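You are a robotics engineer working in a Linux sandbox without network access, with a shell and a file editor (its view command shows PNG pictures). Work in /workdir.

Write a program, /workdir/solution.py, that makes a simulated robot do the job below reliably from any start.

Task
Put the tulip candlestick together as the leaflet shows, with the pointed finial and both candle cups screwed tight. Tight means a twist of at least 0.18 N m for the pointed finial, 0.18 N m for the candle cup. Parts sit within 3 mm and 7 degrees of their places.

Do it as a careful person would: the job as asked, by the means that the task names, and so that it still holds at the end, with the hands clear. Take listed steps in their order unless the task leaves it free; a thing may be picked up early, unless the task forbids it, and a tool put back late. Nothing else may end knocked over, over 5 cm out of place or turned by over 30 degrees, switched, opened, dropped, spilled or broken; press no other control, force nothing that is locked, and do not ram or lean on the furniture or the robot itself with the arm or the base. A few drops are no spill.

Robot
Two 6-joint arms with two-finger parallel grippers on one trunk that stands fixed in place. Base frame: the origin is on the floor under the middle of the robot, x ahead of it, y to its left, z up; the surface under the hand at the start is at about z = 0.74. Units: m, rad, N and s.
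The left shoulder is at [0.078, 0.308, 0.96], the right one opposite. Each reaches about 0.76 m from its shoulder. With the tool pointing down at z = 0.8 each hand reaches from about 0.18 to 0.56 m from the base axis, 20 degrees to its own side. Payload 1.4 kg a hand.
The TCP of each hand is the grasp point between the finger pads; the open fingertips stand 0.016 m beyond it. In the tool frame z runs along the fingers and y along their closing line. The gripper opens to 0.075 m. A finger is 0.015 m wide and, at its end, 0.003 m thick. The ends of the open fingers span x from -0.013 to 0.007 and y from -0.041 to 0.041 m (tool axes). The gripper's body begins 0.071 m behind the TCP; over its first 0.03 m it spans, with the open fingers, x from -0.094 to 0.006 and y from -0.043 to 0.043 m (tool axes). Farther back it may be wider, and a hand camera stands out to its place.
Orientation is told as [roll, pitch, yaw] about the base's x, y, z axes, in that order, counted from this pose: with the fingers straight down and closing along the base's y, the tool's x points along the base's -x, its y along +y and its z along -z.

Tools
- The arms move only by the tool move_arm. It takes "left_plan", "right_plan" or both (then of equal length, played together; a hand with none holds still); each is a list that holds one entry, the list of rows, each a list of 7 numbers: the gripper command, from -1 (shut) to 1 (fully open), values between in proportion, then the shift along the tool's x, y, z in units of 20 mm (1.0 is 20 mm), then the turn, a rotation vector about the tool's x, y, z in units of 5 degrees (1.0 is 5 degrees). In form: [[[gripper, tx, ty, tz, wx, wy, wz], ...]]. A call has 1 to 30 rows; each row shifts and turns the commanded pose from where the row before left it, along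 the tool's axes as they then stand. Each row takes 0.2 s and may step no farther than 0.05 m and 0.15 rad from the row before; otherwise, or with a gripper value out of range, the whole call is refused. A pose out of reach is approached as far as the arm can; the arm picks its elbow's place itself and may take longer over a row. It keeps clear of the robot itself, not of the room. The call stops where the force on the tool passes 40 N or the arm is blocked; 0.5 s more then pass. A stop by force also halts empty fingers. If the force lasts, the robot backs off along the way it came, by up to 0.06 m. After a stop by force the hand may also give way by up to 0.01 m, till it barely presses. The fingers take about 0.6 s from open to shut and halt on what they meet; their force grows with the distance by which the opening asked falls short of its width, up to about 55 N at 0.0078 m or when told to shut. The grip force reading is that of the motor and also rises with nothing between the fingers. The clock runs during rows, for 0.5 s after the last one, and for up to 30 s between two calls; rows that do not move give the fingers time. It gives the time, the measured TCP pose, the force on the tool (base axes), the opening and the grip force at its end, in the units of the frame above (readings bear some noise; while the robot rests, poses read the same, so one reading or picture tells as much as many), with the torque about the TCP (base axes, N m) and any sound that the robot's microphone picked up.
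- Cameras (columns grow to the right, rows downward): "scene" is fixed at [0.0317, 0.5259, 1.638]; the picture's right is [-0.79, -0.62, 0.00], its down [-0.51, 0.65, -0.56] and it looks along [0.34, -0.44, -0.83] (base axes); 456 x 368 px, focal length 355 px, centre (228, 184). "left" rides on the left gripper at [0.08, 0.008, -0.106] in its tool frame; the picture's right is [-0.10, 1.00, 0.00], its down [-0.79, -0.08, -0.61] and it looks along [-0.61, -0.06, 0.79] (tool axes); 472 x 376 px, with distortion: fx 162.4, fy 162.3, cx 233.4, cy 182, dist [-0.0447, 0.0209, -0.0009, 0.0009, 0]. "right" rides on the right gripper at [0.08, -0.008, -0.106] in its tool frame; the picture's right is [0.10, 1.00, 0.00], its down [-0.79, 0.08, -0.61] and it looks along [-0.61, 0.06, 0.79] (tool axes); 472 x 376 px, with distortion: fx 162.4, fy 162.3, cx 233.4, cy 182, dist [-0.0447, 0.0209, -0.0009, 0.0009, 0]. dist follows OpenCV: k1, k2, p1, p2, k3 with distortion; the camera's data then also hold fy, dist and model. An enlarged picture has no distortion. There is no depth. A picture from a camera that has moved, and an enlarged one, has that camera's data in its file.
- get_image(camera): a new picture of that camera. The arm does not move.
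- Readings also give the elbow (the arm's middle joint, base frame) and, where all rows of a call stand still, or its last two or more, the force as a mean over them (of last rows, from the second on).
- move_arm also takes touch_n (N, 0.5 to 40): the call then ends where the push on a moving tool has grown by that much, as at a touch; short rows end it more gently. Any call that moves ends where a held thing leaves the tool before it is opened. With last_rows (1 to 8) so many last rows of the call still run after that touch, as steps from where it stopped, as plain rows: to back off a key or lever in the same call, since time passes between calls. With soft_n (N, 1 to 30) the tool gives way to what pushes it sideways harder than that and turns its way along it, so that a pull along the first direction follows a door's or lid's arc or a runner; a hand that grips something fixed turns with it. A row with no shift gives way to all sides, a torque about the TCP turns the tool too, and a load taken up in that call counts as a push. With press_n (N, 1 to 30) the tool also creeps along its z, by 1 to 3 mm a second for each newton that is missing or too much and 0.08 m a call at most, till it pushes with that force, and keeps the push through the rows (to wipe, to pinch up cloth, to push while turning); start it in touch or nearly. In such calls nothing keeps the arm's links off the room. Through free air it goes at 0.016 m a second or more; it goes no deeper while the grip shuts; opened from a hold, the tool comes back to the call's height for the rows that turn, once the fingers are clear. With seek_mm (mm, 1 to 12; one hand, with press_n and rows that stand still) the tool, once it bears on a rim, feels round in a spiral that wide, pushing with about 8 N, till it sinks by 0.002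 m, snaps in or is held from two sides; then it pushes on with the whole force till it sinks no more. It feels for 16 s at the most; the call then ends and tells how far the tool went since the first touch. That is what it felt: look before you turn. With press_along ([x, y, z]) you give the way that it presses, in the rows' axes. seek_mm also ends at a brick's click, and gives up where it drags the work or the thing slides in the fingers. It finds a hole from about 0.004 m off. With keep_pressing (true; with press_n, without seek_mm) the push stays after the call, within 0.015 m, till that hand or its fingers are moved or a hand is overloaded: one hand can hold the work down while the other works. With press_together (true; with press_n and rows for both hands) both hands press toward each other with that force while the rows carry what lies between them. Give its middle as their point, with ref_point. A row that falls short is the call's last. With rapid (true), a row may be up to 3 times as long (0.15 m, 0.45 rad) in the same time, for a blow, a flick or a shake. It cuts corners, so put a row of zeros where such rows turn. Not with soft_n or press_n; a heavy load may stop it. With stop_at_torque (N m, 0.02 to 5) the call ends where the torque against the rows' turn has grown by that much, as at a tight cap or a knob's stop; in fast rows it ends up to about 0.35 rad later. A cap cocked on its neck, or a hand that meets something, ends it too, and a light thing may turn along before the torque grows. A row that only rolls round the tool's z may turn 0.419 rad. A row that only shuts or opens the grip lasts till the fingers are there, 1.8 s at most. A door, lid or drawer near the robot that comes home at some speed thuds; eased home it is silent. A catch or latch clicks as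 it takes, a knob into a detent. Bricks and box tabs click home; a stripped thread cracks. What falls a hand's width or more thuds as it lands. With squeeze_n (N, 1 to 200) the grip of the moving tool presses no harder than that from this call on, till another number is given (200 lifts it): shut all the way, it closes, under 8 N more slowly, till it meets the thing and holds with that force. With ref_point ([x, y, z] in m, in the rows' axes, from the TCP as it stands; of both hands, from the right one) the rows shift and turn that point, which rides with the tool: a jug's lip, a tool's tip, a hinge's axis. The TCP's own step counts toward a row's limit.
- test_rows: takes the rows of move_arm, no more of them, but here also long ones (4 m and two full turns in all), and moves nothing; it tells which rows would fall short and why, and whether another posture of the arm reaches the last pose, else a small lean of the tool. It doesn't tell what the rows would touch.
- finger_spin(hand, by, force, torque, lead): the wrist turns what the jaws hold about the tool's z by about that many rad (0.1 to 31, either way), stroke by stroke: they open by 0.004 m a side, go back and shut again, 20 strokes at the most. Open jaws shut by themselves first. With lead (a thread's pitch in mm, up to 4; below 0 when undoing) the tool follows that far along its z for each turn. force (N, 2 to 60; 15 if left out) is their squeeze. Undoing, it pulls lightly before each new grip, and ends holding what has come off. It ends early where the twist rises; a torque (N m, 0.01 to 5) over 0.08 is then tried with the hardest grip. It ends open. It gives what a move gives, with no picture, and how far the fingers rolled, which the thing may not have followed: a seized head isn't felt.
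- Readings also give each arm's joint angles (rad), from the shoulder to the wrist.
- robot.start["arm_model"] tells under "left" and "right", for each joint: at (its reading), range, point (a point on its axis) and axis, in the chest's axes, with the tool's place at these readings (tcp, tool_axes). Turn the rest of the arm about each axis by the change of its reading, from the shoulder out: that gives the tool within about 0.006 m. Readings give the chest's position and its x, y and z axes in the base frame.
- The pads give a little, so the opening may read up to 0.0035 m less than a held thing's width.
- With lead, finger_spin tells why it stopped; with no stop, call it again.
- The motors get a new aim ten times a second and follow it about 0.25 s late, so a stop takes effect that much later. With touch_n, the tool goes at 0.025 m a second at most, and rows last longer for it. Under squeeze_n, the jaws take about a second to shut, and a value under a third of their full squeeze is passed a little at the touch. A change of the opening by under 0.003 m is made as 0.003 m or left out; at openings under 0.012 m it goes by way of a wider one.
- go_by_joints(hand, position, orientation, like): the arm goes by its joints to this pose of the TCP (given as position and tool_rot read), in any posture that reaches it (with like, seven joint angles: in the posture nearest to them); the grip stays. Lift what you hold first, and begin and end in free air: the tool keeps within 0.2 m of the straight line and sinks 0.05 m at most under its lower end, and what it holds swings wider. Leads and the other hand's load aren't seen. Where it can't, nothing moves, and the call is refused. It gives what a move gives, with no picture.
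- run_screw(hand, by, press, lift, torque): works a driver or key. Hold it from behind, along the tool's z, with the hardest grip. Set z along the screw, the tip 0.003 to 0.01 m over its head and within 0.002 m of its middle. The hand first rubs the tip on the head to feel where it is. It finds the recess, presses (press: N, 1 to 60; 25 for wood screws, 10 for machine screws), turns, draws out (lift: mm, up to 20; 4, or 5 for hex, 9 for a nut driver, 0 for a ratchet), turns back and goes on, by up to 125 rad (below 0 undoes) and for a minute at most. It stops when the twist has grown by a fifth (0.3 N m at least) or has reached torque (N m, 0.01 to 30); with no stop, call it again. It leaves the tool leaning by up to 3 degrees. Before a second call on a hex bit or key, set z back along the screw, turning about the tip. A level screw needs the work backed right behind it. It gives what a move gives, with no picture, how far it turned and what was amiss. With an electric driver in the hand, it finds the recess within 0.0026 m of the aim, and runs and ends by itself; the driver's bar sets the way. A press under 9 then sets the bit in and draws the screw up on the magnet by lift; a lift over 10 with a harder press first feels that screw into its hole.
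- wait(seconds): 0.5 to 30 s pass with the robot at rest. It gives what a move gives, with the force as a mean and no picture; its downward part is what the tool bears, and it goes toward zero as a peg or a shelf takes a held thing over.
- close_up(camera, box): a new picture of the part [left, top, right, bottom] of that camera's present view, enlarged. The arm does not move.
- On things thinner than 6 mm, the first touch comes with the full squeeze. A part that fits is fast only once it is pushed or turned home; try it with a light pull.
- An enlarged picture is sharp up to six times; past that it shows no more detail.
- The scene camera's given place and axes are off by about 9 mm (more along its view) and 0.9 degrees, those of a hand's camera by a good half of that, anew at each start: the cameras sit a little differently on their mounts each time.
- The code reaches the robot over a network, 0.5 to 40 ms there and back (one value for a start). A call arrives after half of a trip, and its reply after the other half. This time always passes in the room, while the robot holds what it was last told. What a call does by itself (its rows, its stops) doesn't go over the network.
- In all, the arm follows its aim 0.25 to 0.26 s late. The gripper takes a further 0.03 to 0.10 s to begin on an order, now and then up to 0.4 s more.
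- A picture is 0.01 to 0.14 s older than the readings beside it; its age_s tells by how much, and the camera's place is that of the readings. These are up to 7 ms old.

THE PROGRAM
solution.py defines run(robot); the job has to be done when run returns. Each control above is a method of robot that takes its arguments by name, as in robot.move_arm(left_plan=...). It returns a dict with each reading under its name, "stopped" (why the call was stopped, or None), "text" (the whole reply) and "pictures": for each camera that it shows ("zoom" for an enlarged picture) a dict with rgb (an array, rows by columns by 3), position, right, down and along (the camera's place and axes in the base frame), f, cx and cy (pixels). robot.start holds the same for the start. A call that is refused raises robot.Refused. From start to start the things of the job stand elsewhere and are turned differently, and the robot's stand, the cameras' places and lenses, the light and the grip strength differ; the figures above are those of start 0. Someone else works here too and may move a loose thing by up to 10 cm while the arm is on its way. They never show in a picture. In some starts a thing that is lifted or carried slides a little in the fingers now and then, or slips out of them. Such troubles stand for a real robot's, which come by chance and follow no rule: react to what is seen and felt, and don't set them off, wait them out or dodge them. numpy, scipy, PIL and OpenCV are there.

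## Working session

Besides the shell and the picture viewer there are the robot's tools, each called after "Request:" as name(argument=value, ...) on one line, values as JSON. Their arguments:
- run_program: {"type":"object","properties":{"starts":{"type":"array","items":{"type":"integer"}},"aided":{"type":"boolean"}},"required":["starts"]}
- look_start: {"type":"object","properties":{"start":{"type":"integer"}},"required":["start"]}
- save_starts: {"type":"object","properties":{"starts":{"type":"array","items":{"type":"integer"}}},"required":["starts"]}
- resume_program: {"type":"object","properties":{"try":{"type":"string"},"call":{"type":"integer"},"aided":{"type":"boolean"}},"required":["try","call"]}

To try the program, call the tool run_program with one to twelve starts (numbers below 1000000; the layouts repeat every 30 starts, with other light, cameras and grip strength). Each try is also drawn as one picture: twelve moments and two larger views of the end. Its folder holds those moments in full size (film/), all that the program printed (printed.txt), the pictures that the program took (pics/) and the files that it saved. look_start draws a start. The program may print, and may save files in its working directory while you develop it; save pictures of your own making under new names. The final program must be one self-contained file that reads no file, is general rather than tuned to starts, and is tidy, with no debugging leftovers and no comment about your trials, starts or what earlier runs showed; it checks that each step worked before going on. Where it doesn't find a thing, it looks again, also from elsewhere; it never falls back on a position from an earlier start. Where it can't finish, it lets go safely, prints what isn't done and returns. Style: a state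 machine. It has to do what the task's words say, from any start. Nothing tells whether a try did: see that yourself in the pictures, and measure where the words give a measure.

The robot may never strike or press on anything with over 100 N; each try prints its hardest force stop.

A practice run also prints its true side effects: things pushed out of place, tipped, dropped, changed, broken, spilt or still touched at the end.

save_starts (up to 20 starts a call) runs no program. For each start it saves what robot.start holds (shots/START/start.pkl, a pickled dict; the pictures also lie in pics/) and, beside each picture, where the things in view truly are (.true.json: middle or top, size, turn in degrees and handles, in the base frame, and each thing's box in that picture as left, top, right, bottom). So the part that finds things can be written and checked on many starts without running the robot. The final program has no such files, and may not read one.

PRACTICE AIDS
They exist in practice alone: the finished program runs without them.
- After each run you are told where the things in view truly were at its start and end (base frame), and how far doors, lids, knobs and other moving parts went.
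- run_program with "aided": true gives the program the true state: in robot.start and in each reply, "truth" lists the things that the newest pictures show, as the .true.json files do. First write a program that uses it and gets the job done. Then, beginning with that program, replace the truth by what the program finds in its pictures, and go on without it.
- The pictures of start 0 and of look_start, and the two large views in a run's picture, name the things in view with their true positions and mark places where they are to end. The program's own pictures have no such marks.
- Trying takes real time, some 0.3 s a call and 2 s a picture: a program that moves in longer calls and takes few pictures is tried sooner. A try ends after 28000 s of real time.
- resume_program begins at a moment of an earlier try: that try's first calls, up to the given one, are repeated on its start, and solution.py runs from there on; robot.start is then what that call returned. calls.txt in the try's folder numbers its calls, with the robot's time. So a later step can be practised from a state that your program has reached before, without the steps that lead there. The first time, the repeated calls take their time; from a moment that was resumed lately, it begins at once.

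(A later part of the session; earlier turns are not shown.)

```bash
cd /workdir; cat src/a_head.py src/b_parts.py
```

```text
"""Puts the tulip candlestick together.

One hand carries a part while the other watches from the side. Parts are found and aligned by fitting
the edges of their shapes to the hand cameras' pictures. `Job` is the state machine.
"""
import itertools
import re
from dataclasses import dataclass

import cv2
import numpy as np
from scipy.optimize import least_squares
from scipy.spatial import ConvexHull, cKDTree

MM = 0.001
DEG = np.pi / 180
UP = np.array([0.0, 0.0, 1.0])
TABLE = 0.74
TRAY = TABLE + 6 * MM
RIM = 8 * MM
CLOTH = np.array([108.0, 130.0, 115.0])
WIDE_OPEN = 75 * MM


class Setback(Exception):
    """A step did not go as planned."""


# ---------------------------------------------------------------- geometry

def unit(v):
    v = np.asarray(v, float)
    return v / np.maximum(np.linalg.norm(v, axis=-1, keepdims=True), 1e-12)


def turn(vector):
    return cv2.Rodrigues(np.array(vector, float))[0]


def turn_of(axes):
    skew = (axes - axes.T)[[2, 0, 1], [1, 2, 0]] / 2
    return skew if np.trace(axes) > 2.999 else cv2.Rodrigues(np.array(axes))[0].ravel()


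def pose(position=(0, 0, 0), axes=np.eye(3)):
    T = np.eye(4)
    T[:3, :3], T[:3, 3] = axes, position
    return T


def upright(position, yaw=0.0):
    return pose(position, turn(yaw * UP))


def squared(axes):
    u, _, v = np.linalg.svd(np.array(axes, float).T)
    return u @ v


def inv(T):
    return pose(-T[:3, :3].T @ T[:3, 3], T[:3, :3].T)


def apply(T, points):
    return np.asarray(points, float) @ T[:3, :3].T + T[:3, 3]


def moved(T, step, centre):
    """T shifted by step[:3] and turned by step[3:] about `centre`, both in base axes."""
    return pose(centre + step[:3], turn(step[3:])) @ pose(-centre) @ T


def blend(A, B, share):
    return pose(A[:3, 3] + share * (B[:3, 3] - A[:3, 3]), turn(share * turn_of(B[:3, :3] @ A[:3, :3].T)) @ A[:3, :3])


def apart(A, B):
    """Distance and angle between two poses."""
    return np.linalg.norm(A[:3, 3] - B[:3, 3]), np.linalg.norm(turn_of(A[:3, :3] @ B[:3, :3].T))


def heading(v):
    return np.arctan2(v[1], v[0])


def towards(yaw):
    return np.array([np.cos(yaw), np.sin(yaw), 0.0])


def wrap(angle, period=2 * np.pi):
    return (angle + period / 2) % period - period / 2


def tilt_of(T):
    return np.arccos(np.clip(T[2, 2], -1, 1))


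def leaning(v):
    """The least turn that takes the upward direction to v."""
    return turn(unit(np.cross(UP, v)) * np.arccos(np.clip(unit(v)[2], -1, 1)))


def lifted(T, height):
    return pose(height * UP) @ T


def backed(T, distance):
    """The hand's pose T drawn back along its fingers."""
    return T @ pose(-distance * UP)


def hand_axes(yaw, pitch=0.0):
    """Tool axes with the fingers pointing down, leaning by `pitch` towards `yaw`."""
    return turn(yaw * UP) @ turn([0, -pitch, 0]) @ np.diag([-1.0, 1.0, -1.0])


def thinned(points, spacing):
    return points[np.sort(np.unique(np.round(points / spacing), axis=0, return_index=True)[1])]


# ---------------------------------------------------------------- shapes
# A solid has corners, a skin of points all over it, and edges.
# An edge row holds: point, tangent, the normals of its two faces, whether it is a crease, its spacing.

class Lathe:
    """A turned solid. The profile (r, z in mm) runs out along the bottom, up the outside and back in."""

    def __init__(self, profile, lines=(), spacing=1.0):
        self.a = np.array(profile, float) * MM
        self.b = np.roll(self.a, -1, axis=0)
        along = unit(self.b - self.a)
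        self.n = np.stack([along[:, 1], -along[:, 0]], 1)
        self.spacing = spacing * MM
        rows = []
        for j, (r, z) in enumerate(self.a):
            if r > 0:
                count = int(max(12, 2 * np.pi * r / self.spacing))
                angle = np.arange(count) * 2 * np.pi / count
                out = np.stack([np.cos(angle), np.sin(angle), 0 * angle], 1)
                crease = self.n[j - 1] @ self.n[j] < 0.8 or j in lines
                faces = [n[0] * out + n[1] * UP for n in (self.n[j - 1], self.n[j])]
                rows.append(np.hstack([r * out + z * UP, np.cross(UP, out), *faces,
                                       np.tile([crease, self.spacing], (count, 1))]))
        self.edges = np.vstack(rows)
        self.corners = self.edges[::4, :3]
        rz = np.linspace(self.a, self.b, 12).reshape(-1, 2)
        self.skin = thinned(np.vstack([rz[:, :1] * towards(a) + rz[:, 1:] * UP for a in np.arange(48) * np.pi / 24]), 6 * MM)

    def flanks(self, eye):
        """Edge rows along the lines where the curved sides turn away from the eye."""
        far = max(np.hypot(*eye[:2]), 1e-6)
        rows = [np.zeros((0, 14))]
        for a, b, n in zip(self.a, self.b, self.n):
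            cosine = (n[0] * a[0] - n[1] * (eye[2] - a[1])) / (n[0] * far) if n[0] > 0.05 else 1
            if abs(cosine) >= 1:
                continue
            count = max(1, round(np.linalg.norm(b - a) / self.spacing))
            rz = a + (np.arange(count)[:, None] + 0.5) / count * (b - a)
            for angle in heading(eye) + np.arccos(cosine) * np.array([-1, 1]):
                out = towards(angle)
                normal = n[0] * out + n[1] * UP
                rest = np.concatenate([n[0] * UP - n[1] * out, normal, normal, [1, self.spacing]])
                rows.append(np.hstack([rz[:, :1] * out + rz[:, 1:] * UP, np.tile(rest, (count, 1))]))
        return np.vstack(rows)

    def hides(self, p, eye):
        d = eye - p
        (nr, nz), c = self.n.T, (self.n * self.a).sum(1)
        k0, k1 = c - nz * p[:, 2:], -nz * d[:, 2:]
        dd, pd, pp = [(u[:, :2] * v[:, :2]).sum(1)[:, None] for u, v in ((d, d), (p, d), (p, p))]
        A, B, C = nr ** 2 * dd - k1 ** 2, nr ** 2 * pd - k0 * k1, nr ** 2 * pp - k0 ** 2
        disc = np.where(nr == 0, 0, B ** 2 - A * C)
        A = np.where(np.abs(A) < 1e-15, 1e-15, A)
        low, high = np.minimum(self.a, self.b) - 1e-6, np.maximum(self.a, self.b) + 1e-6
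        hidden = np.zeros(len(p), bool)
        for sign in (-1, 1):
            t = (-B + sign * np.sqrt(np.abs(disc))) / A
            r, z = np.sqrt(np.abs(pp + 2 * pd * t + dd * t * t)), p[:, 2:] + t * d[:, 2:]
            hidden |= ((disc >= 0) & (t > 0) & (t < 1) & (r > low[:, 0]) & (r < high[:, 0])
                       & (z > low[:, 1]) & (z < high[:, 1])).any(1)
        return hidden


class Block:
    """A convex solid given by its corners (mm). `drawn` adds closed lines on faces as (normal, corners)."""

    def __init__(self, corners, drawn=(), spacing=1.0, creases=True):
        self.corners = np.array(corners, float) * MM
        hull = ConvexHull(self.corners)
        self.planes = np.unique(hull.equations.round(9), axis=0)
        shares = np.array([(i, j, 24 - i - j) for i in range(25) for j in range(25 - i)]) / 24
        self.skin = thinned(np.vstack([self.corners, *shares @ self.corners[hull.simplices]]), (5 + spacing) * MM)
        lines = []
        for i, face in enumerate(hull.simplices):
            for k, j in enumerate(hull.neighbors[i]):
                n1, n2 = hull.equations[i, :3], hull.equations[j, :3]
                if j > i and n1 @ n2 < 0.9999:
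                    lines.append((*self.corners[np.delete(face, k)], n1, n2, creases and n1 @ n2 < 0.9))
        for normal, loop in drawn:
            loop = np.array(loop, float) * MM
            lines += [(a, b, normal, normal, True) for a, b in zip(loop, np.roll(loop, -1, axis=0))]
        rows = []
        for a, b, n1, n2, crease in lines:
            count = max(1, round(np.linalg.norm(b - a) / (spacing * MM)))
            rest = np.concatenate([unit(b - a), n1, n2, [crease, spacing * MM]])
            rows.append(np.hstack([a + (np.arange(count)[:, None] + 0.5) / count * (b - a), np.tile(rest, (count, 1))]))
        self.edges = np.vstack(rows)

    def flanks(self, eye):
        return np.zeros((0, 14))

    def contains(self, p):
        return (p @ self.planes[:, :3].T + self.planes[:, 3]).max(1) < 0

    def hides(self, p, eye):
        height = p @ self.planes[:, :3].T + self.planes[:, 3]
        rate = (eye - p) @ self.planes[:, :3].T
        t = -height / np.where(np.abs(rate) < 1e-12, 1e-12, rate)
        return np.where(rate < 0, t, 0).max(1).clip(0) < np.where(rate >= 0, t, 1).min(1).clip(None, 1)


class Shape(list):
    """Solids with their poses in one rigid frame."""

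    @classmethod
    def of(cls, *solids):
        return cls((solid, np.eye(4)) for solid in solids)

    def __add__(self, other):
        return Shape([*self, *other])

    def placed(self, T):
        return Shape((solid, T @ place) for solid, place in self)

    def at(self, x, y=0, z=0):
        return self.placed(pose(np.array([x, y, z]) * MM))

    def corners(self):
        return np.vstack([apply(place, solid.corners) for solid, place in self])

    def skin(self):
        return np.vstack([apply(place, solid.skin) for solid, place in self])

    def hides(self, points, eye):
        hidden = np.zeros(len(points), bool)
        for solid, place in self:
            back = inv(place)
            hidden[~hidden] = solid.hides(apply(back, points[~hidden]), apply(back, eye))
        return hidden

    def outline(self, eye):
        """The edges that face the eye, as rows of point, tangent, outward normal and spacing."""
        found = []
        for solid, place in self:
            local, fixed = apply(inv(place), eye), solid.edges
            one, two = [((local - fixed[:, :3]) * fixed[:, i:i + 3]).sum(1) > 0 for i in (6, 9)]
            rows = np.vstack([fixed[(one != two) | (one & (fixed[:, 12] > 0))], solid.flanks(local)])
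            axes = place[:3, :3].T
            found.append(np.column_stack([apply(place, rows[:, :3]), rows[:, 3:6] @ axes,
                                          unit(rows[:, 6:9] + rows[:, 9:12]) @ axes, rows[:, 13]]))
        return np.vstack(found)


def oblong(x, y, z):
    return [(i * x / 2, j * y / 2, z) for i, j in ((1, 1), (-1, 1), (-1, -1), (1, -1))]


def turned(*profile, **options):
    return Shape.of(Lathe(profile, **options))


def stud(bottom, top):
    return turned((0, bottom), (2.85, bottom), (2.85, top - 1), (2, top), (0, top), spacing=0.6)


def rod(x0, x1):
    section = [(i * y, 7 + j * z) for i in (-1, 1) for j in (-1, 1) for y, z in ((4.9, 3.2), (2.2, 5.9))]
    return Shape.of(Block([(x, y, z) for x in (x0, x1) for y, z in section], spacing=1.5))


def finger(side):
    tip = [(6.4, 0, 15), (-4.1, 0, 15), (6.4, 2.8, 15), (-4.1, 2.8, 15)]
    waist = [(5.6, -0.6, -6.5), (-22.6, 0, -6.5), (5.6, 6.8, -6.5), (-22.6, 5.4, -6.5)]
    root = [(7.7, 3, -56), (-72.9, 4.7, -56), (7.7, 24.2, -56), (-72.9, 12.3, -56)]
    return Shape.of(*[Block(np.array(corners) * [1, side, 1], spacing=spacing, creases=False)
                      for corners, spacing in ((tip + waist, 0.5), (waist + root, 1.5))])


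FINGERS = finger(1), finger(-1)
PALM = Shape.of(Block(list(itertools.product((-94, 12), (-55, 55), (-66, -200))), spacing=6))
CAMERA = Shape.of(Block(list(itertools.product((55, 105), (-32, 32), (-88, -135))), spacing=10))


def fingers(gap):
    return FINGERS[0].placed(pose([0, gap / 2, 0])) + FINGERS[1].placed(pose([0, -gap / 2, 0]))


def in_fingers(points, gap):
    """Whether any of the points (tool frame) lies inside a finger, or would if the hand were a little off."""
    points = np.vstack([points + [x * MM, 0, -1 * MM] for x in (-2, 2)])
    return any(solid.contains(apply(inv(place), points)).any() for solid, place in fingers(gap))


# ---------------------------------------------------------------- the candlestick (sizes in mm)

@dataclass(eq=False)
class Kind:
    name: str
    shape: Shape
    colour: str
    side: str = 'left'      # the hand on whose side it is laid out
    width: float = 0        # between the fingers
    grip_z: float = 0       # height on the part at which the pads take it
    grip_depth: float = 8   # how far beyond the TCP that point lies
    squeeze: float = 20     # N
    pitches: tuple = (12, 20, 28, 35, 0, -12)
    clear: float = 0        # height over its seat from which it is clear of the candlestick
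    entry: float = 0        # height over its seat at which the close fit begins
    thread: float = 0       # height over its seat that is left to screw down
    rests: tuple = (90,)    # the tilts in degrees, other than upright, at which it can rest
    rights: float = 0       # the tilt from which it tips upright by itself
    round: bool = True
    reversible: bool = False

    def __post_init__(self):
        corners = self.shape.corners()
        self.height = corners[:, 2].max()
        self.radius = np.hypot(*corners[:, :2].T).max()
        self.middle = self.height / 2 * UP
        self.size = np.linalg.norm(corners - self.middle, axis=1).max()
        self.standoff = self.height - self.grip_z * MM + 45 * MM
        skin = self.shape.skin()
        self.core = self.middle + 0.8 * (skin[::max(1, len(skin) // 50)] - self.middle)

    def box(self, T, spare=0.0):
        """Points round the part at pose T, with room to spare."""
        corners = self.shape.corners()
        return apply(T, list(itertools.product(*zip(corners.min(0) - spare, corners.max(0) + spare))))

    def resting(self, axes, spot):
        """The pose with these axes in which the part rests on `spot`, its middle over it."""
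        lowest = (self.shape.corners() @ axes[2]).min()
        return pose(spot - axes @ self.middle * [1, 1, 0] - lowest * UP, axes)

    def grip(self, T):
        """The point at which the pads take the part when it rests in pose T, and its width there."""
        if self is ARM and tilt_of(T) > 45 * DEG:
            return np.array([0, 6 * np.sign(T[2, 1]), 7]) * MM, 14 * MM
        if self is DISH and tilt_of(T) > 140 * DEG:
            return 8 * MM * UP, self.width * MM
        if self is CUP and tilt_of(T) > 45 * DEG:
            return (3 * MM * UP, 23 * MM) if tilt_of(T) > 140 * DEG else (34 * MM * UP, 30 * MM)
        return self.grip_z * MM * UP, self.width * MM

    def opening(self, T):
        """How far to open for it: less if it has fallen over, as it may then lie close to other things."""
        return min(WIDE_OPEN, self.grip(T)[1] + (26 if tilt_of(T) < 45 * DEG else 15) * MM)


STEM = turned((0, 1.3), (72, 1.3), (72, 7.3), (62, 12.1), (60.5, 12), (50, 18.2), (40, 21.8), (17.8, 24.3), (17.8, 25.3),
              (17.1, 27), (7.8, 27), (7.8, 94), (0, 94), lines=(4,), spacing=1.5) + stud(106.3, 120.7)
KEY = Shape.of(Block(oblong(12.7, 9.2, 94) + oblong(12.7, 9.2, 102.7) + oblong(10.2, 6.5, 106.3), spacing=0.5))
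HUB = Shape.of(Block(oblong(33, 28, 0) + oblong(33, 28, 14), drawn=[(UP, oblong(14.4, 10.4, 14))]))
BOSS = turned((0, 0), (10.5, 0), (12, 1.5), (12, 12.5), (10.5, 14), (0, 14)) + stud(14, 36)
SPAN = 85
THREAD_PITCH = 1.0
TIGHT = 0.37    # N m as read, which leaves the twist asked when the wrist's friction is taken off

FOOT = Kind('foot', STEM, 'brass', width=15.8, grip_z=72, grip_depth=4, squeeze=200, pitches=(30, 36, 42), rests=())
BALL = Kind('ball', turned((10.3, 0), (15.9, 0), (20.4, 4.2), (23.3, 9.2), (24.9, 15.2), (25.8, 20.3), (26.4, 21),
                           (25.8, 21.7), (24.9, 26.8), (23.3, 32.8), (20.4, 37.8), (15.9, 42), (10.3, 42), (8.5, 39.5),
                           (8.5, 2.5)),
            'red', width=51, grip_z=21, grip_depth=9, clear=93, entry=79, rests=(90, 75, 60), rights=20, reversible=True)
COLLAR = Kind('collar', turned((10.3, 0), (15.5, 0), (16, 1.2), (16, 3.8), (14.6, 6), (15.3, 9), (16, 12), (15.3, 15),
                               (14.6, 18), (16, 19.8), (16, 24), (10.4, 24), (8.5, 21.5), (8.5, 2.5)),
              'brass', width=31, grip_z=15, clear=51, entry=37, rights=30, reversible=True)
ARM = Kind('arm', HUB + rod(16.5, 74) + rod(-16.5, -74) + BOSS.at(SPAN) + BOSS.at(-SPAN),
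           'brass', width=28, grip_z=9, grip_depth=9, squeeze=40, clear=27, entry=12.5, rights=42, round=False)
FINIAL = Kind('finial', turned((3.3, 0), (13, 0), (13, 15), (15, 20), (15, 28), (9.9, 35.8), (2, 44), (0, 44), (0, 16),
                               (2.9, 16), (2.9, 1)),
              'brass', width=29, grip_z=24, grip_depth=6, clear=12.7, entry=12.7, thread=6, rests=(87,), rights=18)
DISH = Kind('drip dish', turned((3.4, 0), (19.5, 0), (29, 7.3), (29, 16), (26, 16), (25, 7.5), (3.4, 7.5)),
            'red', width=57, grip_z=12, grip_depth=9, clear=22, entry=22, rests=(90, 180), rights=100)
CUP = Kind('candle cup', turned((3.3, 0), (11.5, 0), (11.9, 14), (19, 14.9), (20.5, 16.3), (20.5, 18), (15.5, 18.5),
                                (15.6, 32), (13.9, 40), (10.9, 40), (9.5, 38), (9.5, 19), (0, 19), (0, 16), (2.9, 16),
                                (2.9, 1)),
           'brass', 'right', width=30.2, grip_z=31, grip_depth=9, clear=14, entry=14, thread=4, rests=(61, 107, 180), rights=15)
CANDLE = Kind('candle', turned((0, 0), (8.5, 0), (9, 1.3), (9, 58), (4, 64), (0, 64)),
              'white', 'right', width=17, grip_z=40, grip_depth=6, squeeze=12, clear=21, entry=21, rights=5)
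SHADE = Kind('shade', turned((17, 0), (20, 0), (19.8, 20.5), (20.7, 21.4), (26.2, 33), (29.5, 41.3), (30, 49),
                             (27.8, 57.7), (25.4, 68), (24.7, 76.7), (26, 85.4), (29.3, 91.7), (27, 92), (22.3, 77),
                             (27, 50), (16.5, 22), (16.5, 1)),
             'red', 'right', width=57, grip_z=47, grip_depth=4, clear=71, entry=21, rests=(79, 91, 180), rights=10)
PARTS = ARM, SHADE, BALL, DISH, CANDLE, CUP, FINIAL, COLLAR


@dataclass(eq=False)
class Step:
    kind: Kind
    x: float
    z: float

    @property
    def seat(self):
        return self.over(0)

    def solids(self):
        return self.kind.shape.placed(self.seat)

    def over(self, height):
        """The part's pose in the foot's frame, `height` mm over its seat."""
        return pose(np.array([self.x, 0, self.z + height]) * MM)


STEPS = [Step(BALL, 0, 28), Step(COLLAR, 0, 70), Step(ARM, 0, 94), Step(FINIAL, 0, 108)] + [
    Step(kind, x, z) for kind, z in ((DISH, 108), (CUP, 116), (CANDLE, 135), (SHADE, 135)) for x in (SPAN, -SPAN)]


@dataclass(eq=False)
class Thing:
    """A part with its pose: in the base frame, or in the tool frame while it is held."""
    kind: Kind
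    T: np.ndarray

    def solids(self):
        return self.kind.shape.placed(self.T)

    @property
    def middle(self):
        return apply(self.T, self.kind.middle)
```

```bash
cd /workdir; cat src/g_job.py
```

```text
# ---------------------------------------------------------------- the job

class Job(Workshop):
    """The state machine: each state is a method that returns the next one."""
    PATIENCE, PATIENCE_IN_ALL = 12, 40
    LOOKOUTS = (10, 0.26, 8), (45, 0.25, 8), (0, 0.38, 18), (35, 0.42, 25), (70, 0.26, 0), (-20, 0.2, -8)  # inward, reach, pitch

    def __init__(self, robot):
        super().__init__(robot)
        self.sightings, self.spot, self.slides, self.foot_placed = [], BENCH, 0, False
        self.up = self.all_setbacks = 0

    def run(self, state=None):
        state = state or self.prepare
        while state and self.setbacks < self.PATIENCE and self.all_setbacks < self.PATIENCE_IN_ALL:
            state = self.attempt(state)
        self.finish()

    def attempt(self, action):
        try:
            return action()
        except (Setback, self.robot.Refused, ValueError, cv2.error) as trouble:
            self.note(trouble)
            return self.recover

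    def note(self, trouble):
        print(f'Setback: {trouble}')
        self.setbacks += 1
        self.all_setbacks += 1

    def finish(self):
        """Leaves the hands empty and clear, and says what is not done."""
        arm = self.worker
        if arm.load and arm.load.kind is not FOOT:
            self.attempt(self.put_down)
        if arm.opening == 0:
            self.attempt(lambda: arm.let_go(0.05))
        for each in (arm, self.watcher):
            self.attempt(lambda: self.park(each))
        print('Not done: ' + ', '.join(step.kind.name for step in self.steps) if self.steps else 'The candlestick is complete.')

    # -------- getting ready

    def prepare(self):
        for arm in self.arms:
            if not any(self.overlook(arm, 0, 0.25, pitch) and arm.tune_camera() for pitch in (20, 5, 35)):
                raise Setback(f'the {arm.side} camera does not show the fingers')
        return self.find_foot

    def find_foot(self):
        yaw = 0 if self.foot is None else heading(self.foot[:3, 0])
        for (reach, pitch), arm in itertools.product(((0.3, 30), (0.22, 20), (0.36, 35)), self.arms):
            sight = self.overlook(arm, arm.bearing(np.array([0.5, 0, 0])), reach, pitch) and self.sight_foot(arm)
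            if sight:
                self.foot, self.worker = upright([*sight[1][:2, 3], TABLE], yaw), arm
                return self.measure_foot
            self.park(arm)
        raise Setback('the foot is not to be seen')

    def measure_foot(self):
        """Both cameras see the foot from several sides, which also calibrates the arms."""
        place, point, fresh, views = len(self.sightings), self.foot[:3, 3] + 0.05 * UP, [], []
        for arm in (self.worker, self.watcher):
            self.park(self.other(arm))
            for swing, slope in ((0, 45), (35, 55), (25, 30), (-30, 30), (-40, 58)):
                scenery, bulk = self.scenery(arm), arm.bulk()
                options = (arm.aimed(point, arm.bearing(point) + share * swing * DEG, (slope + more) * DEG, distance)
                           for distance in (0.3, 0.34, 0.38) for share in (1, 0.6) for more in (0, -8, 8))
                T = next((T for T in options if T[2, 3] > 0.89 and arm.reaches(T) and scenery.room(apply(T, bulk)) > 45 * MM), None)
                if T is not None:
                    arm.travel(T, scenery)
                    sight = self.sight_foot(arm, point)
                    if sight:
                        fresh.append((arm, arm.q, inv(sight[0].T) @ sight[1], place))
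                        views.append(sight[0])
        if min(sum(sighting[0] is arm for sighting in fresh) for arm in self.arms) < (1 if self.sightings else 3):
            raise Setback('too few views show the foot')
        errors, places, misfit = calibrate(self.arms, self.sightings + fresh)
        if np.median(misfit[place:]) > 2.5:
            raise Setback('the views of the foot disagree')
        self.sightings += fresh
        for arm in self.arms:
            arm.error = errors[arm]
        yaw = heading(self.foot[:3, 0])
        if any(step.kind is ARM for step in self.steps):
            for (arm, q, _, _), view in zip(fresh, views):
                view.T = arm.true(q) @ arm.mount
            yaw = key_yaw([(view, view.T @ sighting[2]) for sighting, view in zip(fresh, views)]) % np.pi
        self.foot, self.worker = upright(places[place], yaw), self.watcher
        return self.review if self.foot_placed else self.find_parts

    def find_parts(self):
        for arm, (reach, pitch) in itertools.product(self.arms, ((0.28, 10), (0.36, 14), (0.22, 5))):
            kinds = [kind for kind in PARTS if kind.side == arm.side and self.missing(kind)]
            if kinds:
                self.park(self.other(arm))
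                if self.overlook(arm, 0, reach, pitch):
                    self.survey(arm, kinds)
        return self.move_foot

    def move_foot(self):
        """Eases the heavy foot and slides it to where both hands reach all of the candlestick from above."""
        foot = Thing(FOOT, self.foot)
        swing = wrap(np.pi / 2 - heading(self.foot[:3, 0]), np.pi)
        if self.slides == 3 or np.hypot(*(foot.middle - self.spot)[:2]) < 30 * MM and abs(swing) < 42 * DEG:
            self.foot_placed = True
            return self.next_step
        arm = self.worker = self.by_distance(self.foot)[self.slides == 2]
        self.slides += 1
        self.park(self.watcher)
        self.overlook(arm, arm.bearing(BENCH), 0.31, 14)
        spot = self.spot = work_spot(arm.look(), self.foot)
        swing = np.clip(swing, -24 * DEG, 24 * DEG)

        def carried(T):
            return upright(spot, swing) @ pose(-foot.T[:3, 3]) @ T

        def cost(arm, T):
            return 0 if arm.reaches(carried(T), lifted(carried(T), 0.06), lifted(T, 0.06)) else np.inf

        grasp = self.take(arm, foot, cost, (arm.bearing(spot) - swing - arm.bearing(foot.middle)) / 2)
        start, eased = arm.T, lifted(carried(grasp), 0.045)
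        arm.glide(lifted(grasp, 0.045))
        arm.glide(eased, 10 * MM)
        arm.glide(pose((eased - arm.T)[:3, 3] * [0.7, 0.7, 0]) @ eased, 10 * MM)
        arm.glide(carried(grasp), 8 * MM)
        self.foot = upright([*(arm.T @ inv(start) @ foot.T)[:2, 3], TABLE], heading(self.foot[:3, 0]) + swing)
        arm.let_go(0.07)
        return self.measure_foot

    # -------- one step of the leaflet

    def next_step(self):
        if not self.steps:
            return self.review
        return self.search if self.missing(self.step.kind) else self.fetch

    def fetch(self):
        kind = self.step.kind
        thing = min((thing for thing in self.loose if thing.kind is kind), key=lambda thing: thing.middle[0])
        if kind.reversible and thing.T[2, 2] - 0.2 * thing.T[0, 2] < 0:
            thing.T = thing.T @ pose(2 * kind.middle, turn([np.pi, 0, 0]))

        def cost(arm, T):
            """Nothing if the part can go straight to its seat, more if it has to be stood up first."""
            held = Thing(kind, inv(T) @ thing.T)
            if self.spin_for(arm, held.T) is not None:
                return 0
            rest = self.rest_for(arm, held)
            return np.inf if rest is None else 1 + rest[1] / 90 + 2 * (rest[1] > kind.rights)

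        near, far = self.by_distance(thing.T)
        price = self.grasp_for(near, thing, cost)[0]
        arm = self.worker = far if price > 0 and self.grasp_for(far, thing, cost)[0] < price else near
        self.steps.sort(key=lambda step: -arm.distance((self.foot @ step.seat)[:3, 3]) * (step.kind is kind))
        if apart(self.watcher.T, thing.T)[0] < 0.3:
            self.park(self.watcher)
        self.take(arm, thing, cost)
        self.loose.remove(thing)
        self.lift_clear(arm)
        return self.place

    def place(self):
        arm, step, kind = self.worker, self.step, self.step.kind
        spin = self.spin_for(arm, arm.load.T)
        if spin is None:
            self.note(f'the {kind.name} has to be taken anew')
            return self.put_down

        def hand(height):
            return self.foot @ step.over(height) @ upright([0, 0, 0], spin) @ inv(arm.load.T)

        def enter():
            for height in [kind.clear + 6] * (kind.clear > kind.entry + 5) + [kind.entry + 7]:
                arm.creep(hand(height))
                aside, _, lean = self.measure_load()
                if aside > 4.5 or lean > 5 * DEG:
                    return False
            arm.creep(hand(kind.entry + 1))
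            if not arm.creep(hand(kind.entry - 4)):
                arm.follow([arm.goal], arm.SHAKE, 8)
            arm.glide(hand(kind.thread - 3), 5 * MM, shake=arm.SHAKE / 2, fade=2)
            return self.measure_load()[1] < kind.thread + 2

        busy = [apply(hand(height), arm.bulk(WIDE_OPEN)) for height in (0, kind.clear / 2, kind.clear + 20)]
        self.watch(self.watcher, (self.foot @ step.over(kind.entry))[:3, 3], busy)
        arm.travel(hand(kind.clear + 24), self.scenery(arm))
        self.measure_load()
        for _ in range(4):
            if enter():
                arm.let_go(0.03)
                return self.check
            arm.glide(lifted(arm.true(arm.goal), 15 * MM))
            arm.glide(hand(kind.clear + 24))
        raise Setback(f'the {kind.name} does not go down')

    def check(self):
        kind = self.step.kind
        T = self.located(self.foot @ self.step.over(kind.thread), (1.5, 3, 2))
        if not self.seated(T):
            raise Setback(f'the {kind.name} is not in its seat')
        if not kind.round:
            self.foot = upright(self.foot[:3, 3], heading(T[:3, 0]))
        self.up = self.offset(T)[1]
        return self.screw if kind.thread else self.step_done

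    def screw(self):
        """Turns the part down stroke by stroke till it resists, then feels whether it bears the twist asked."""
        step, kind = self.step, self.step.kind
        arm = self.worker = self.by_distance(self.foot @ step.seat)[0]
        ahead, up = arm.bearing((self.foot @ step.seat)[:3, 3]), self.up
        opening, height = (kind.width + 20) * MM, kind.grip_z + kind.grip_depth

        def hand(angle, rise=0):
            return pose((self.foot @ step.over(up + height + rise))[:3, 3], hand_axes(ahead + angle))

        def roll(end, stride, rise=0, **options):
            start = wrap(heading(arm.true(arm.goal)[:3, 1]) - np.pi / 2 - ahead)
            angles = np.linspace(start, end, int(abs(end - start) / stride) + 2)[1:]
            return arm.sweep([hand(angle, rise) for angle in angles], **options)

        def grip(angle, squeeze):
            nonlocal height
            roll(angle, 0.33)
            for _ in range(3):
                arm.settle(hand(angle), 2 * MM)
                arm.fingers_to(0, squeeze)
                excess = arm.gap / MM - kind.width
                if abs(excess) < 3:
                    return
                arm.fingers_to(opening)
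                height += 2.1 * np.sign(excess)
            raise Setback(f'the fingers did not close on the {kind.name}')

        def bears_twist():
            grip(0, 200)
            for angle in np.arange(1, 11) * -2 * DEG:
                roll(angle, 1)
                if arm.moment[2] > TIGHT:
                    return True
            return False

        half = next((half for half in np.array([102, 90, 75, 60, 45]) * DEG
                     if all(arm.reaches(hand(share * half, -12), hand(share * half, 35)) for share in (-1.05, 0, 1.05))), None)
        if half is None:
            raise Setback(f'the {kind.name} is out of reach for screwing')
        busy = [apply(hand(angle, rise), arm.bulk(opening)) for angle in np.linspace(-half, half, 9) for rise in (0, 30)]
        self.watch(self.watcher, (self.foot @ step.over(10))[:3, 3], busy)
        arm.opening = opening
        arm.travel(hand(half, 30), self.scenery(arm))
        arm.creep(hand(half))
        for stroke in range(int(1.4 * kind.thread * np.pi / half) + 4):
            if stroke % 3 == 0:
                up = self.height_over_seat(up)
            idle = stroke >= 3 and up > kind.thread - 0.6
            if idle and stroke % 3 == 0:  # the thread has not caught: a turn back sets the part square on it
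                grip(-half, 28)
                roll(half, 0.22, stop_at_torque=0.3)
                arm.fingers_to(opening)
            grip(half, 28)
            free = roll(-half, 0.22 if up > 1.2 else 0.16, -8 * idle, stop_at_torque=0.2)
            arm.fingers_to(opening)
            up = max(0, up - THREAD_PITCH * half / np.pi) if free else self.height_over_seat(up)
            if not free and up < 1.5:
                tight = bears_twist()
                roll(0, 1)
                arm.fingers_to(opening)
                if tight:
                    arm.glide(hand(0, 30))
                    return self.step_done
        raise Setback(f'the {kind.name} does not come tight')

    def step_done(self):
        self.built.append(self.steps.pop(0))
        self.setbacks, self.bad_grasps = 0, []
        return self.next_step

    # -------- after a setback

    def recover(self):
        """Goes on with a part that is still in the hand; else clears both hands away."""
        arm = self.worker
        if self.setbacks % 2 == 0:  # either hand may be in the other's way
            self.park(self.watcher)
        if arm.load and arm.load.kind is not FOOT:
            arm.close_on(arm.load.kind)
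            if arm.gap > 5 * MM:
                self.lift_clear(arm)
                return self.place if self.setbacks % 2 else self.put_down
        arm.let_go(0.05)
        for each in (arm, self.watcher):
            self.park(each)
            each.fingers_to(WIDE_OPEN)
        if self.foot is None:
            return self.prepare
        return self.review if self.foot_placed and self.setbacks % 5 else self.find_foot

    def put_down(self):
        """Stands the part in the hand on a bare spot, or else where it came from, to take it anew."""
        arm, kind = self.worker, self.worker.load.kind
        seen = self.find_in_hand(arm, arm.look(kind.box(arm.T @ arm.load.T, 15 * MM)))
        if seen.support > 0.35:
            arm.load.T = inv(arm.T) @ seen.T
        T, tilt = self.rest_for(arm, arm.load) or (self.origin @ inv(arm.load.T), tilt_of(self.origin) / DEG)
        if apart(self.watcher.T, T)[0] < 0.3:
            self.park(self.watcher)
        arm.travel(lifted(T, 0.03), self.scenery(arm))
        arm.creep(lifted(T, -3 * MM))
        part = Thing(kind, T @ arm.load.T)
        if tilt <= kind.rights:
            spot = np.array([*part.middle[:2], part.solids().corners()[:, 2].min()])
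            part.T = kind.resting(leaning(part.T[:3, 2]).T @ part.T[:3, :3], spot)
        self.loose.append(part)
        arm.let_go(0.05, 12 * MM)
        return self.recover

    def review(self):
        """Looks at the candlestick from two sides: is all of it there, and does the next part already sit on it?"""
        for arm in (self.watcher, self.worker):
            self.watch(arm, self.foot[:3, 3] + 0.12 * UP, nearest=0.31)
        points = apply(self.foot, list(itertools.product((-0.12, 0.12), (-0.07, 0.07), (0, 0.23))))
        views = [self.worker.look(points), self.watcher.look(points).loosen(2.5, 2.5, 0.4, 0.4)]
        yaws = [0] if any(step.kind is ARM for step in self.steps) else range(-84, 90, 6)
        stick = best_fit(self.stick(), [self.foot @ upright([0, 0, 0], yaw * DEG) for yaw in yaws], (4, 1.5, 0.3, 3), views[0], 12 * MM, level=True)
        if fit([stick], views).support < 0.3:
            self.note('the candlestick is not where it was')
            return self.find_foot
        self.foot = upright(stick.T[:3, 3], heading(stick.T[:3, 0]))
        for step in {step.x: step for step in self.built}.values():
            part = Body(step.kind.shape, stick.T @ step.seat, 1, 1, 1)
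            if not step.kind.thread and fit([part], views, self.stick(step).placed(stick.T), FINE).support < 0.25:
                self.note(f'a {step.kind.name} has left its seat')
                self.built.remove(step)
                self.steps = sorted(self.steps + [step], key=STEPS.index)
        if not self.steps:
            return None
        for step in [step for step in self.steps if step.kind is self.step.kind and self.missing(step.kind)]:
            self.steps.sort(key=lambda other: other is not step)
            T = self.find_over_seat()
            if T is not None and self.seated(T):
                return self.check
            if T is not None:
                self.loose.append(Thing(step.kind, T))
                break
        return self.next_step

    def search(self):
        """Looks all over the table for the step's part, which may have been moved or have fallen over."""
        kind = self.step.kind
        arms = sorted(self.arms, key=lambda arm: arm.side != kind.side)
        for (inward, reach, pitch), arm in itertools.product(self.LOOKOUTS, arms):
            self.park(self.other(arm))
            yaw = (inward + 7 * (self.setbacks % 3 - 1)) * DEG * -np.sign(arm.shoulder[1])
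            if self.overlook(arm, yaw, reach, pitch):
                self.survey(arm, sorted(PARTS, key=lambda other: other is not kind), fallen=True)
                if not self.missing(kind):
                    break
        if not any(thing.kind is kind for thing in self.loose):
            raise Setback(f'the {kind.name} is not to be seen')
        return self.fetch


def run(robot):
    Job(robot).run()
```

```bash
cd /workdir; cat src/c_vision.py src/e_find.py
```

```text
# ---------------------------------------------------------------- vision

class Picture:
    """A picture without distortion, with its colour gradients."""
    OPPONENT = np.array([[0.33, 0.34, 0.33], [1.0, -1.0, 0.0], [0.5, 0.5, -1.0]], np.float32)

    def __init__(self, data, balance=(1, 1, 1)):
        self.f, self.centre = data['f'], np.array([data['cx'], data['cy']]) - 0.5
        rgb, self.dist = np.asarray(data['rgb']), data.get('dist')
        if self.dist is not None:
            lens = np.array([[self.f, 0, self.centre[0]], [0, data['fy'], self.centre[1]], [0, 0, 1]])
            plain = lens.copy()
            plain[1, 1] = self.f
            rgb = cv2.undistort(rgb, lens, np.array(self.dist, float), None, plain)
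        self.rgb = rgb.astype(np.float32) * np.array(balance, np.float32)
        self.size = np.array(rgb.shape[1::-1])
        colour = cv2.GaussianBlur(self.rgb @ self.OPPONENT.T, (0, 0), 0.9)
        self.gx = cv2.Sobel(colour, cv2.CV_32F, 1, 0, scale=0.125)
        self.gy = cv2.Sobel(colour, cv2.CV_32F, 0, 1, scale=0.125)
        self.maps = self.masks = None

    def project(self, points):
        return points[..., :2] / np.maximum(points[..., 2:], 1e-3) * self.f + self.centre

    def distorted(self, uv):
        square = (((uv - self.centre) / self.f) ** 2).sum(-1, keepdims=True)
        return self.centre + 0.5 + (uv - self.centre) * (1 + self.dist[0] * square + self.dist[1] * square ** 2)

    def inside(self, uv, margin=3):
        return ((uv > margin) & (uv < self.size - 1 - margin)).all(-1)

    @staticmethod
    def sample(image, uv):
        uv = uv.astype(np.float32)
        return cv2.remap(image, uv[..., 0], uv[..., 1], cv2.INTER_LINEAR)

    def mask(self, colour):
        if self.masks is None:
            hue, sat, value = cv2.split(cv2.cvtColor(cv2.GaussianBlur(self.rgb, (0, 0), 0.8), cv2.COLOR_RGB2HSV))
            hue = (hue + 90) % 360 - 90
            thick, broad = [cv2.morphologyEx(self.rgb[..., 2], cv2.MORPH_OPEN, np.ones((n, n))) for n in (3, 15)]
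            self.masks = {name: found.astype(np.float32) for name, found in dict(
                brass=(hue > 25) & (hue < 68) & (value > 25) & ((sat > 0.47) | (sat > 0.3) & (value > 200)) | (value > 215),
                red=(hue > -60) & (value > 20) & ((hue < 5) & (sat > 0.1) | (hue < 18) & (sat > 0.4)),
                white=(sat < 0.17) * ((thick - broad) / 40).clip(0, 1),
                tray=(hue > 25) & (hue < 65) & (sat > 0.14) & (sat < 0.45) & (value > 35),
                green=(hue > 85) & (hue < 200) & (sat > 0.07) & (value > 35)).items()}
        return self.masks[colour]

    def edges_across(self, uv, normal, reach):
        """For each point the strongest edges along its normal: offsets in pixels and qualities from 0 to 1."""
        steps = np.arange(-reach - 1, reach + 2)
        where = uv[:, None] + steps[None, :, None] * normal[:, None]
        gx, gy = self.sample(self.gx, where), self.sample(self.gy, where)
        nx, ny = normal[:, None, None, 0], normal[:, None, None, 1]
        across, along = np.linalg.norm(gx * nx + gy * ny, axis=2), np.linalg.norm(gy * nx - gx * ny, axis=2)
        before, here, after = across[:, :-2], across[:, 1:-1], across[:, 2:]
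        strength = np.where((here >= before) & (here > after), here - 2 * along[:, 1:-1], 0).clip(0)
        offset = steps[1:-1] + (0.5 * (after - before) / np.maximum(2 * here - before - after, 1e-6)).clip(-1, 1)
        best = np.argsort(-strength, axis=1)[:, :4]
        strength = np.take_along_axis(strength, best, 1)
        return np.take_along_axis(offset, best, 1), strength ** 2 / (strength ** 2 + 9)

    def edge_maps(self):
        """At half size, for eight directions: how much more of an edge there is than round about."""
        if self.maps is None:
            maps = []
            for angle in np.arange(8) * np.pi / 8:
                c, s = np.float32(np.cos(angle)), np.float32(np.sin(angle))
                strength = (np.linalg.norm(self.gx * c + self.gy * s, axis=2)
                            - 1.5 * np.linalg.norm(self.gy * c - self.gx * s, axis=2)).clip(0)
                quality = cv2.GaussianBlur(cv2.dilate(strength ** 2 / (strength ** 2 + 16), np.ones((3, 3))), (0, 0), 1.2)
                maps.append((quality - 0.7 * cv2.blur(quality, (17, 17)))[::2, ::2])
            self.maps = np.array(maps)
        return self.maps


class Rigid:
    """Something whose pose a fit may change, with its uncertainty in mm and degrees."""

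    def __init__(self, T, side=1e-3, up=1e-3, tilt=1e-3, yaw=1e-3):
        self.T = T
        self.loosen(side, up, tilt, yaw)

    def loosen(self, side=1e-3, up=1e-3, tilt=1e-3, yaw=1e-3):
        self.weight = 1 / np.array([side * MM, side * MM, up * MM, tilt * DEG, tilt * DEG, yaw * DEG]) ** 2
        return self


class Body(Rigid):
    def __init__(self, shape, T, *spread):
        super().__init__(T, *spread)
        self.shape, self.support, self.count = shape, 0.0, 0

    def solids(self):
        return self.shape.placed(self.T)


class View(Rigid):
    """Pictures from one camera pose, widest first. `gripper` is the camera's own hand in its frame."""

    def __init__(self, T, pictures, gripper):
        super().__init__(T)
        self.pictures, self.gripper = pictures, gripper

    def pixels(self, picture, points):
        return picture.project(apply(inv(self.T), points))

    def rays(self, picture, uv):
        return unit(np.column_stack([(uv - picture.centre) / picture.f, np.ones(len(uv))]) @ self.T[:3, :3].T)

    def sight(self, solids, screens, pictures):
        """Per picture the visible edge points, their pixels and normals, and how far they move per metre."""
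        eye, axes = self.T[:3, 3], self.T[:3, :3]
        rows = solids.outline(eye)
        local = (rows[:, :3] - eye) @ axes
        screens = solids + screens + self.gripper.placed(self.T)
        left = local[:, 2] > 0.02
        for picture in pictures[::-1]:
            uv = picture.project(local)
            inside = left & picture.inside(uv)
            left &= ~inside
            stride = np.maximum(1, np.round(2.5 * local[:, 2] / (picture.f * rows[:, 9])))
            use = np.flatnonzero(inside & (np.arange(len(rows)) % stride == 0))
            probe = rows[use, :3] + 0.15 * MM * rows[use, 6:9] + 0.3 * MM * unit(eye - rows[use, :3])
            use = use[~screens.hides(probe, eye)]
            if len(use) > 2:
                plane = np.cross(local[use], rows[use, 3:6] @ axes)
                plane /= np.maximum(np.linalg.norm(plane[:, :2], axis=1, keepdims=True), 1e-12)
                yield picture, rows[use, :3], uv[use], plane[:, :2], plane * picture.f / local[use, 2:] @ axes.T

    def slide(self, solids, reach, screens=Shape()):
        """The sideways shift, up to `reach`, that lays the outline best on the picture, and its score."""
        for picture, points, uv, normal, _ in self.sight(solids, screens, self.pictures[-1:]):
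            depth = apply(inv(self.T), points.mean(0))[2]
            n = int(min(60, reach * picture.f / depth / 2)) + 1
            maps = np.pad(picture.edge_maps(), ((0, 0), (n, n + 1), (n, n + 1)))
            bins = np.round(np.arctan2(normal[:, 1], normal[:, 0]) / np.pi * 8).astype(int) % 8
            total = np.zeros((2 * n + 1, 2 * n + 1), np.float32)
            for b, (u, v) in zip(bins, np.round(uv / 2).astype(int)):
                total += maps[b, v:v + 2 * n + 1, u:u + 2 * n + 1]
            v, u = np.unravel_index(total.argmax(), total.shape)
            return self.T[:3, :2] @ (np.array([u, v]) - n) * 2 * depth / picture.f, total.max() / (len(uv) + 10)
        return np.zeros(3), 0.0

    def cover(self, picture, solids):
        image = np.zeros(picture.size[::-1], np.uint8)
        for solid, place in solids:
            uv = self.pixels(picture, apply(place, solid.corners)).clip(-5000, 5000)
            cv2.fillConvexPoly(image, cv2.convexHull(uv.round().astype(np.int32)), 1)
        return image

    def colour_match(self, solids, colour):
        """How much more the colour fills the shape than its surroundings, and the share of it in view."""
        picture = self.pictures[0]
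        shape, free = self.cover(picture, solids), self.cover(picture, self.gripper.placed(self.T)) == 0
        inner = (shape > 0) & free
        outer = (cv2.dilate(shape, np.ones((13, 13))) > cv2.dilate(shape, np.ones((5, 5)))) & free
        if inner.sum() < 10 or outer.sum() < 10:
            return 0.0, 0.0
        framed = picture.inside(self.pixels(picture, solids.corners()), 0).mean()
        mask = picture.mask(colour)
        return mask[inner].mean() - mask[outer].mean(), framed * inner.sum() / shape.sum()


FINE = (10, 9), (6, 9), (4, 9), (3, 9)
COARSE = (5, 1), (3, 1), *FINE


def fit(bodies, views, screens=Shape(), passes=COARSE):
    """Moves bodies and views, each within its uncertainty, until the edges agree with the pictures.

    A pass is the search range in pixels and the number of each view's pictures that it uses.
    """
    items = bodies + views
    weight = np.concatenate([item.weight for item in items])
    total = np.zeros(len(weight))
    for reach, levels in passes:
        centres = [body.T[:3, 3] for body in bodies] + [bodies[0].T[:3, 3]] * len(views)
        found = []
        for (b, body), (v, view) in itertools.product(enumerate(bodies), enumerate(views, len(bodies))):
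            others = sum((other.solids() for other in bodies if other is not body), screens)
            for picture, points, uv, normal, pull in view.sight(body.solids(), others, view.pictures[:levels]):
                J = np.zeros((len(uv), len(weight)))
                for k, sign in ((b, 1), (v, -1)):
                    J[:, 6 * k:6 * k + 6] = sign * np.hstack([pull, np.cross(points - centres[k], pull)])
                found.append((J, *picture.edges_across(uv, normal, reach), np.full(len(uv), b)))
        if not found:
            continue
        J, offset, quality, owner = [np.concatenate(column) for column in zip(*found)]
        step = np.zeros(len(weight))
        for width in np.geomspace(reach / 2, max(0.7, reach / 6), 8):
            miss = offset - (J @ step)[:, None]
            like = quality * np.exp(-0.5 * (miss / width) ** 2)
            like /= (like.sum(1, keepdims=True) + 0.3) * 8 * width ** 2
            step += np.linalg.solve((J.T * like.sum(1)) @ J + np.diag(weight),
                                    J.T @ (like * miss).sum(1) - weight * (total + step))
        total += step
        for item, change, centre in zip(items, step.reshape(-1, 6), centres):
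            item.T = moved(item.T, change, centre)
        agreement = (quality * np.exp(-0.5 * (offset - (J @ step)[:, None]) ** 2)).max(1)
        for b, body in enumerate(bodies):
            body.count = (owner == b).sum()
            body.support = agreement[owner == b].sum() / (body.count + 5)
    return bodies[0]


def best_fit(shape, starts, spread, view, reach, screens=Shape(), level=False):
    """The best of the fits that begin at the given poses, each first slid across the picture (`level`: at one height)."""
    results = []
    for T in starts:
        shift, score = view.slide(shape.placed(T), reach, screens)
        if level:
            ray = apply(T, shape.corners().mean(0)) + shift - view.T[:3, 3]
            shift = shift - ray * shift[2] / ray[2]
        results.append((score, pose(shift) @ T))
    results.sort(key=lambda result: -result[0])
    bodies = [fit([Body(shape, T, *spread)], [view], screens, FINE) for _, T in results[:3]]
    return max(bodies, key=lambda body: body.support)


# ---------------------------------------------------------------- finding things

GRID = np.stack(np.meshgrid(np.arange(0.14, 0.7, 0.005), np.arange(-0.62, 0.62, 0.005), [0], indexing='ij'), -1)[:, :, 0]
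SPOTS = GRID.reshape(-1, 3)
BENCH = np.array([0.355, 0, 0])


def spots_near(point, reach):
    return SPOTS[np.hypot(*(SPOTS - point).T[:2]) < reach]


def stances(kind, fallen=False):
    """The poses in which a part can rest on the origin."""
    poses = []
    for tilt in (0, *kind.rests * fallen):
        symmetric = tilt % 180 == 0
        yaws = [0] if kind.round and symmetric else range(0, 180 if symmetric else 360, 15 if kind.round else 10)
        poses += [kind.resting(turn(yaw * DEG * UP) @ turn([tilt * DEG, 0, 0]), np.zeros(3)) for yaw in yaws]
    return poses


def likely_poses(view, kind, spots, most, known=Shape(), fallen=False):
    """Poses on the table at which the kind's colour fills its shape, the best first."""
    picture, options = view.pictures[0], stances(kind, fallen)
    size = int(5 * min(kind.radius, kind.height) * picture.f / 0.35)
    unknown = cv2.dilate(view.cover(picture, known + view.gripper.placed(view.T)), np.ones((5, 5))) == 0
    contrast = picture.mask(kind.colour) * unknown * cv2.blur(0.8 * picture.mask('green') + picture.mask('tray'), (size, size))
    spots = spots + TRAY * UP
    uv = view.pixels(picture, spots + kind.middle / 2)
    spots = spots[picture.inside(uv) & (picture.sample(cv2.dilate(contrast, np.ones((15, 15))), uv[None])[0] > 0.05)]
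    if not len(spots):
        return []
    scores, found = [], []
    for stance in options:
        core = apply(stance, kind.core)
        if kind.colour == 'white':  # wax looks white only where the light falls on it from above
            core = core[core[:, 2] > core[:, 2].max() - 8 * MM]
        scores.append(picture.sample(contrast, view.pixels(picture, spots[:, None] + core)).mean(1))
    best, which = np.max(scores, axis=0), np.argmax(scores, axis=0)
    while len(found) < most and best.max() > 0.08:
        i = best.argmax()
        found.append(pose(spots[i]) @ options[which[i]])
        best[np.linalg.norm(spots - spots[i], axis=1) < np.clip(kind.radius, 25 * MM, 45 * MM)] = 0
    return found


def ground(view, kind, point):
    """The spot under `point`, on the cloth or on a tray."""
    picture = view.pictures[0]
    ring = [*point[:2], TRAY] + (kind.radius + 8 * MM) * np.array([towards(a) for a in np.arange(24) * 15 * DEG])
    greener = picture.sample(picture.mask('green') - picture.mask('tray'), view.pixels(picture, ring)[None])
    return np.array([*point[:2], TABLE if kind is FOOT or greener.mean() > 0 else TRAY])


def examine(view, kind, T, reach, screens, any_stance=False):
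    """Fits a part that rests near the pose T. Its `score` tells how well edges and colour agree."""
    middle, fallen = apply(T, kind.middle), tilt_of(T) > 4 * DEG
    spot = ground(view, kind, middle)
    if any_stance:
        starts, spread = [pose(spot) @ stance for stance in stances(kind, True)], (6, 2.5, 5, 8)
    elif fallen or T[2, 3] > TRAY + 15 * MM:
        starts, spread = [T], (4, 2, 3, 4)
    else:
        yaws = [0] if kind.round else [-6, -2, 2, 6]
        starts, spread = [upright(spot, heading(T[:3, 0]) + yaw * DEG) for yaw in yaws], (6, 1.5, 0.7, 1e-3 if kind.round else 5)
    body = best_fit(kind.shape, starts, spread, view, reach, screens, level=True)
    match, shown = view.colour_match(body.solids(), kind.colour)
    body.score = (body.support + 0.25 * min(match, 0.6) - 0.1) * (shown > 0.3)
    return body


def bare_spots(view):
    """Spots on the cloth or on a tray with nothing near them."""
    picture, found = view.pictures[0], []
    free = view.cover(picture, view.gripper.placed(view.T)) == 0
    for colour, height in (('green', TABLE), ('tray', TRAY)):
        mask = cv2.blur(picture.mask(colour) * free, (5, 5))
        bare = picture.sample(mask, view.pixels(picture, GRID + height * UP)) > 0.5
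        found.append(GRID[cv2.distanceTransform(np.pad(bare, 1).astype(np.uint8), cv2.DIST_L2, 5)[1:-1, 1:-1] > 9] + height * UP)
    return np.vstack(found)


def rim_spots(view):
    """Points on top of the trays' rims."""
    picture = view.pictures[0]
    free = view.cover(picture, view.gripper.placed(view.T)) == 0
    uv = view.pixels(picture, GRID + (TRAY + RIM / 2) * UP)
    cloth, tray = [cv2.morphologyEx(picture.sample(picture.mask(colour) * free, uv), cv2.MORPH_OPEN, np.ones((5, 5))) > 0.5
                   for colour in ('green', 'tray')]
    near = np.linalg.norm((GRID - view.T[:3, 3])[..., :2], axis=2) < 0.35
    return GRID[near & tray & (cv2.dilate(cloth.astype(np.uint8), np.ones((5, 5))) > 0)] + (TRAY + RIM) * UP


def work_spot(view, foot):
    """The place for the foot: on bare cloth, as near as may be to where both hands work well."""
    picture = view.pictures[0]
    bare = np.maximum(picture.mask('green'), cv2.dilate(view.cover(picture, STEM.placed(foot)), np.ones((9, 9))))
    spots = spots_near(BENCH, 0.09) + TABLE * UP
    disc = np.array([r * towards(a) for r in (0.03, 0.06, 0.074, 0.082) for a in np.arange(36) * 10 * DEG])
    taken = 1 - picture.sample(cv2.blur(bare, (3, 3)), view.pixels(picture, spots[:, None] + disc)).mean(1)
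    return spots[(np.hypot(*((spots - BENCH) * [1, 0.5, 0]).T[:2]) + 0.5 * taken).argmin()]


def calibrate(arms, sightings):
    """The arms' errors and the foot's places with which all sightings of it agree best, and each sighting's misfit.

    A sighting is an arm, its joint readings, the foot's pose in its camera and the number of the foot's place.
    """
    spread = np.array([3 * DEG] * 6 + [20 * MM] * 3)
    marks = np.array([[0, 0, 0], [0, 0, FOOT.height]])
    guesses = {place: (arm.true(q) @ arm.mount @ T)[:2, 3] for arm, q, T, place in sightings}

    def unpack(x):
        errors = {arm: x[9 * i:9 * i + 9] * spread for i, arm in enumerate(arms)}
        return errors, {place: np.append(guesses[place] + 0.02 * xy, TABLE) for place, xy in zip(guesses, x[18:].reshape(-1, 2))}

    def misfits(x):
        errors, places = unpack(x)
        rows = []
        for arm, q, T, place in sightings:
            seen = apply(T, marks)
            miss = apply(inv(arm.true(q, errors[arm]) @ arm.mount), places[place] + marks) - seen
            rows.append((miss - 0.5 * unit(seen) * (miss * unit(seen)).sum(1, keepdims=True)).ravel() / (0.7 * MM))
        return np.array(rows)

    def residuals(x):
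        rows = misfits(x)
        return np.concatenate([(rows / (1 + (rows ** 2).mean(1, keepdims=True) / 4) ** 0.25).ravel(), x[:18]])

    x = least_squares(residuals, np.zeros(18 + 2 * len(guesses)), method='lm').x
    return *unpack(x), np.sqrt((misfits(x) ** 2).mean(1))


def key_yaw(sights):
    """The direction of the key on the stem, from pairs of a view and the foot's pose in it."""
    yaws = np.arange(36) * 5 * DEG
    scores = np.array([[fit([Body(KEY, T @ upright([0, 0, 0], yaw - heading(T[:3, 0])), 0.2, 0.2)], [view], STEM.placed(T),
                            [(3, 9)]).support for yaw in yaws] for view, T in sights]).mean(0)
    off = wrap(yaws - yaws[scores.argmax()], np.pi)
    return yaws[scores.argmax()] + np.average(off, weights=np.exp(40 * scores) * (np.abs(off) < 12 * DEG))
```

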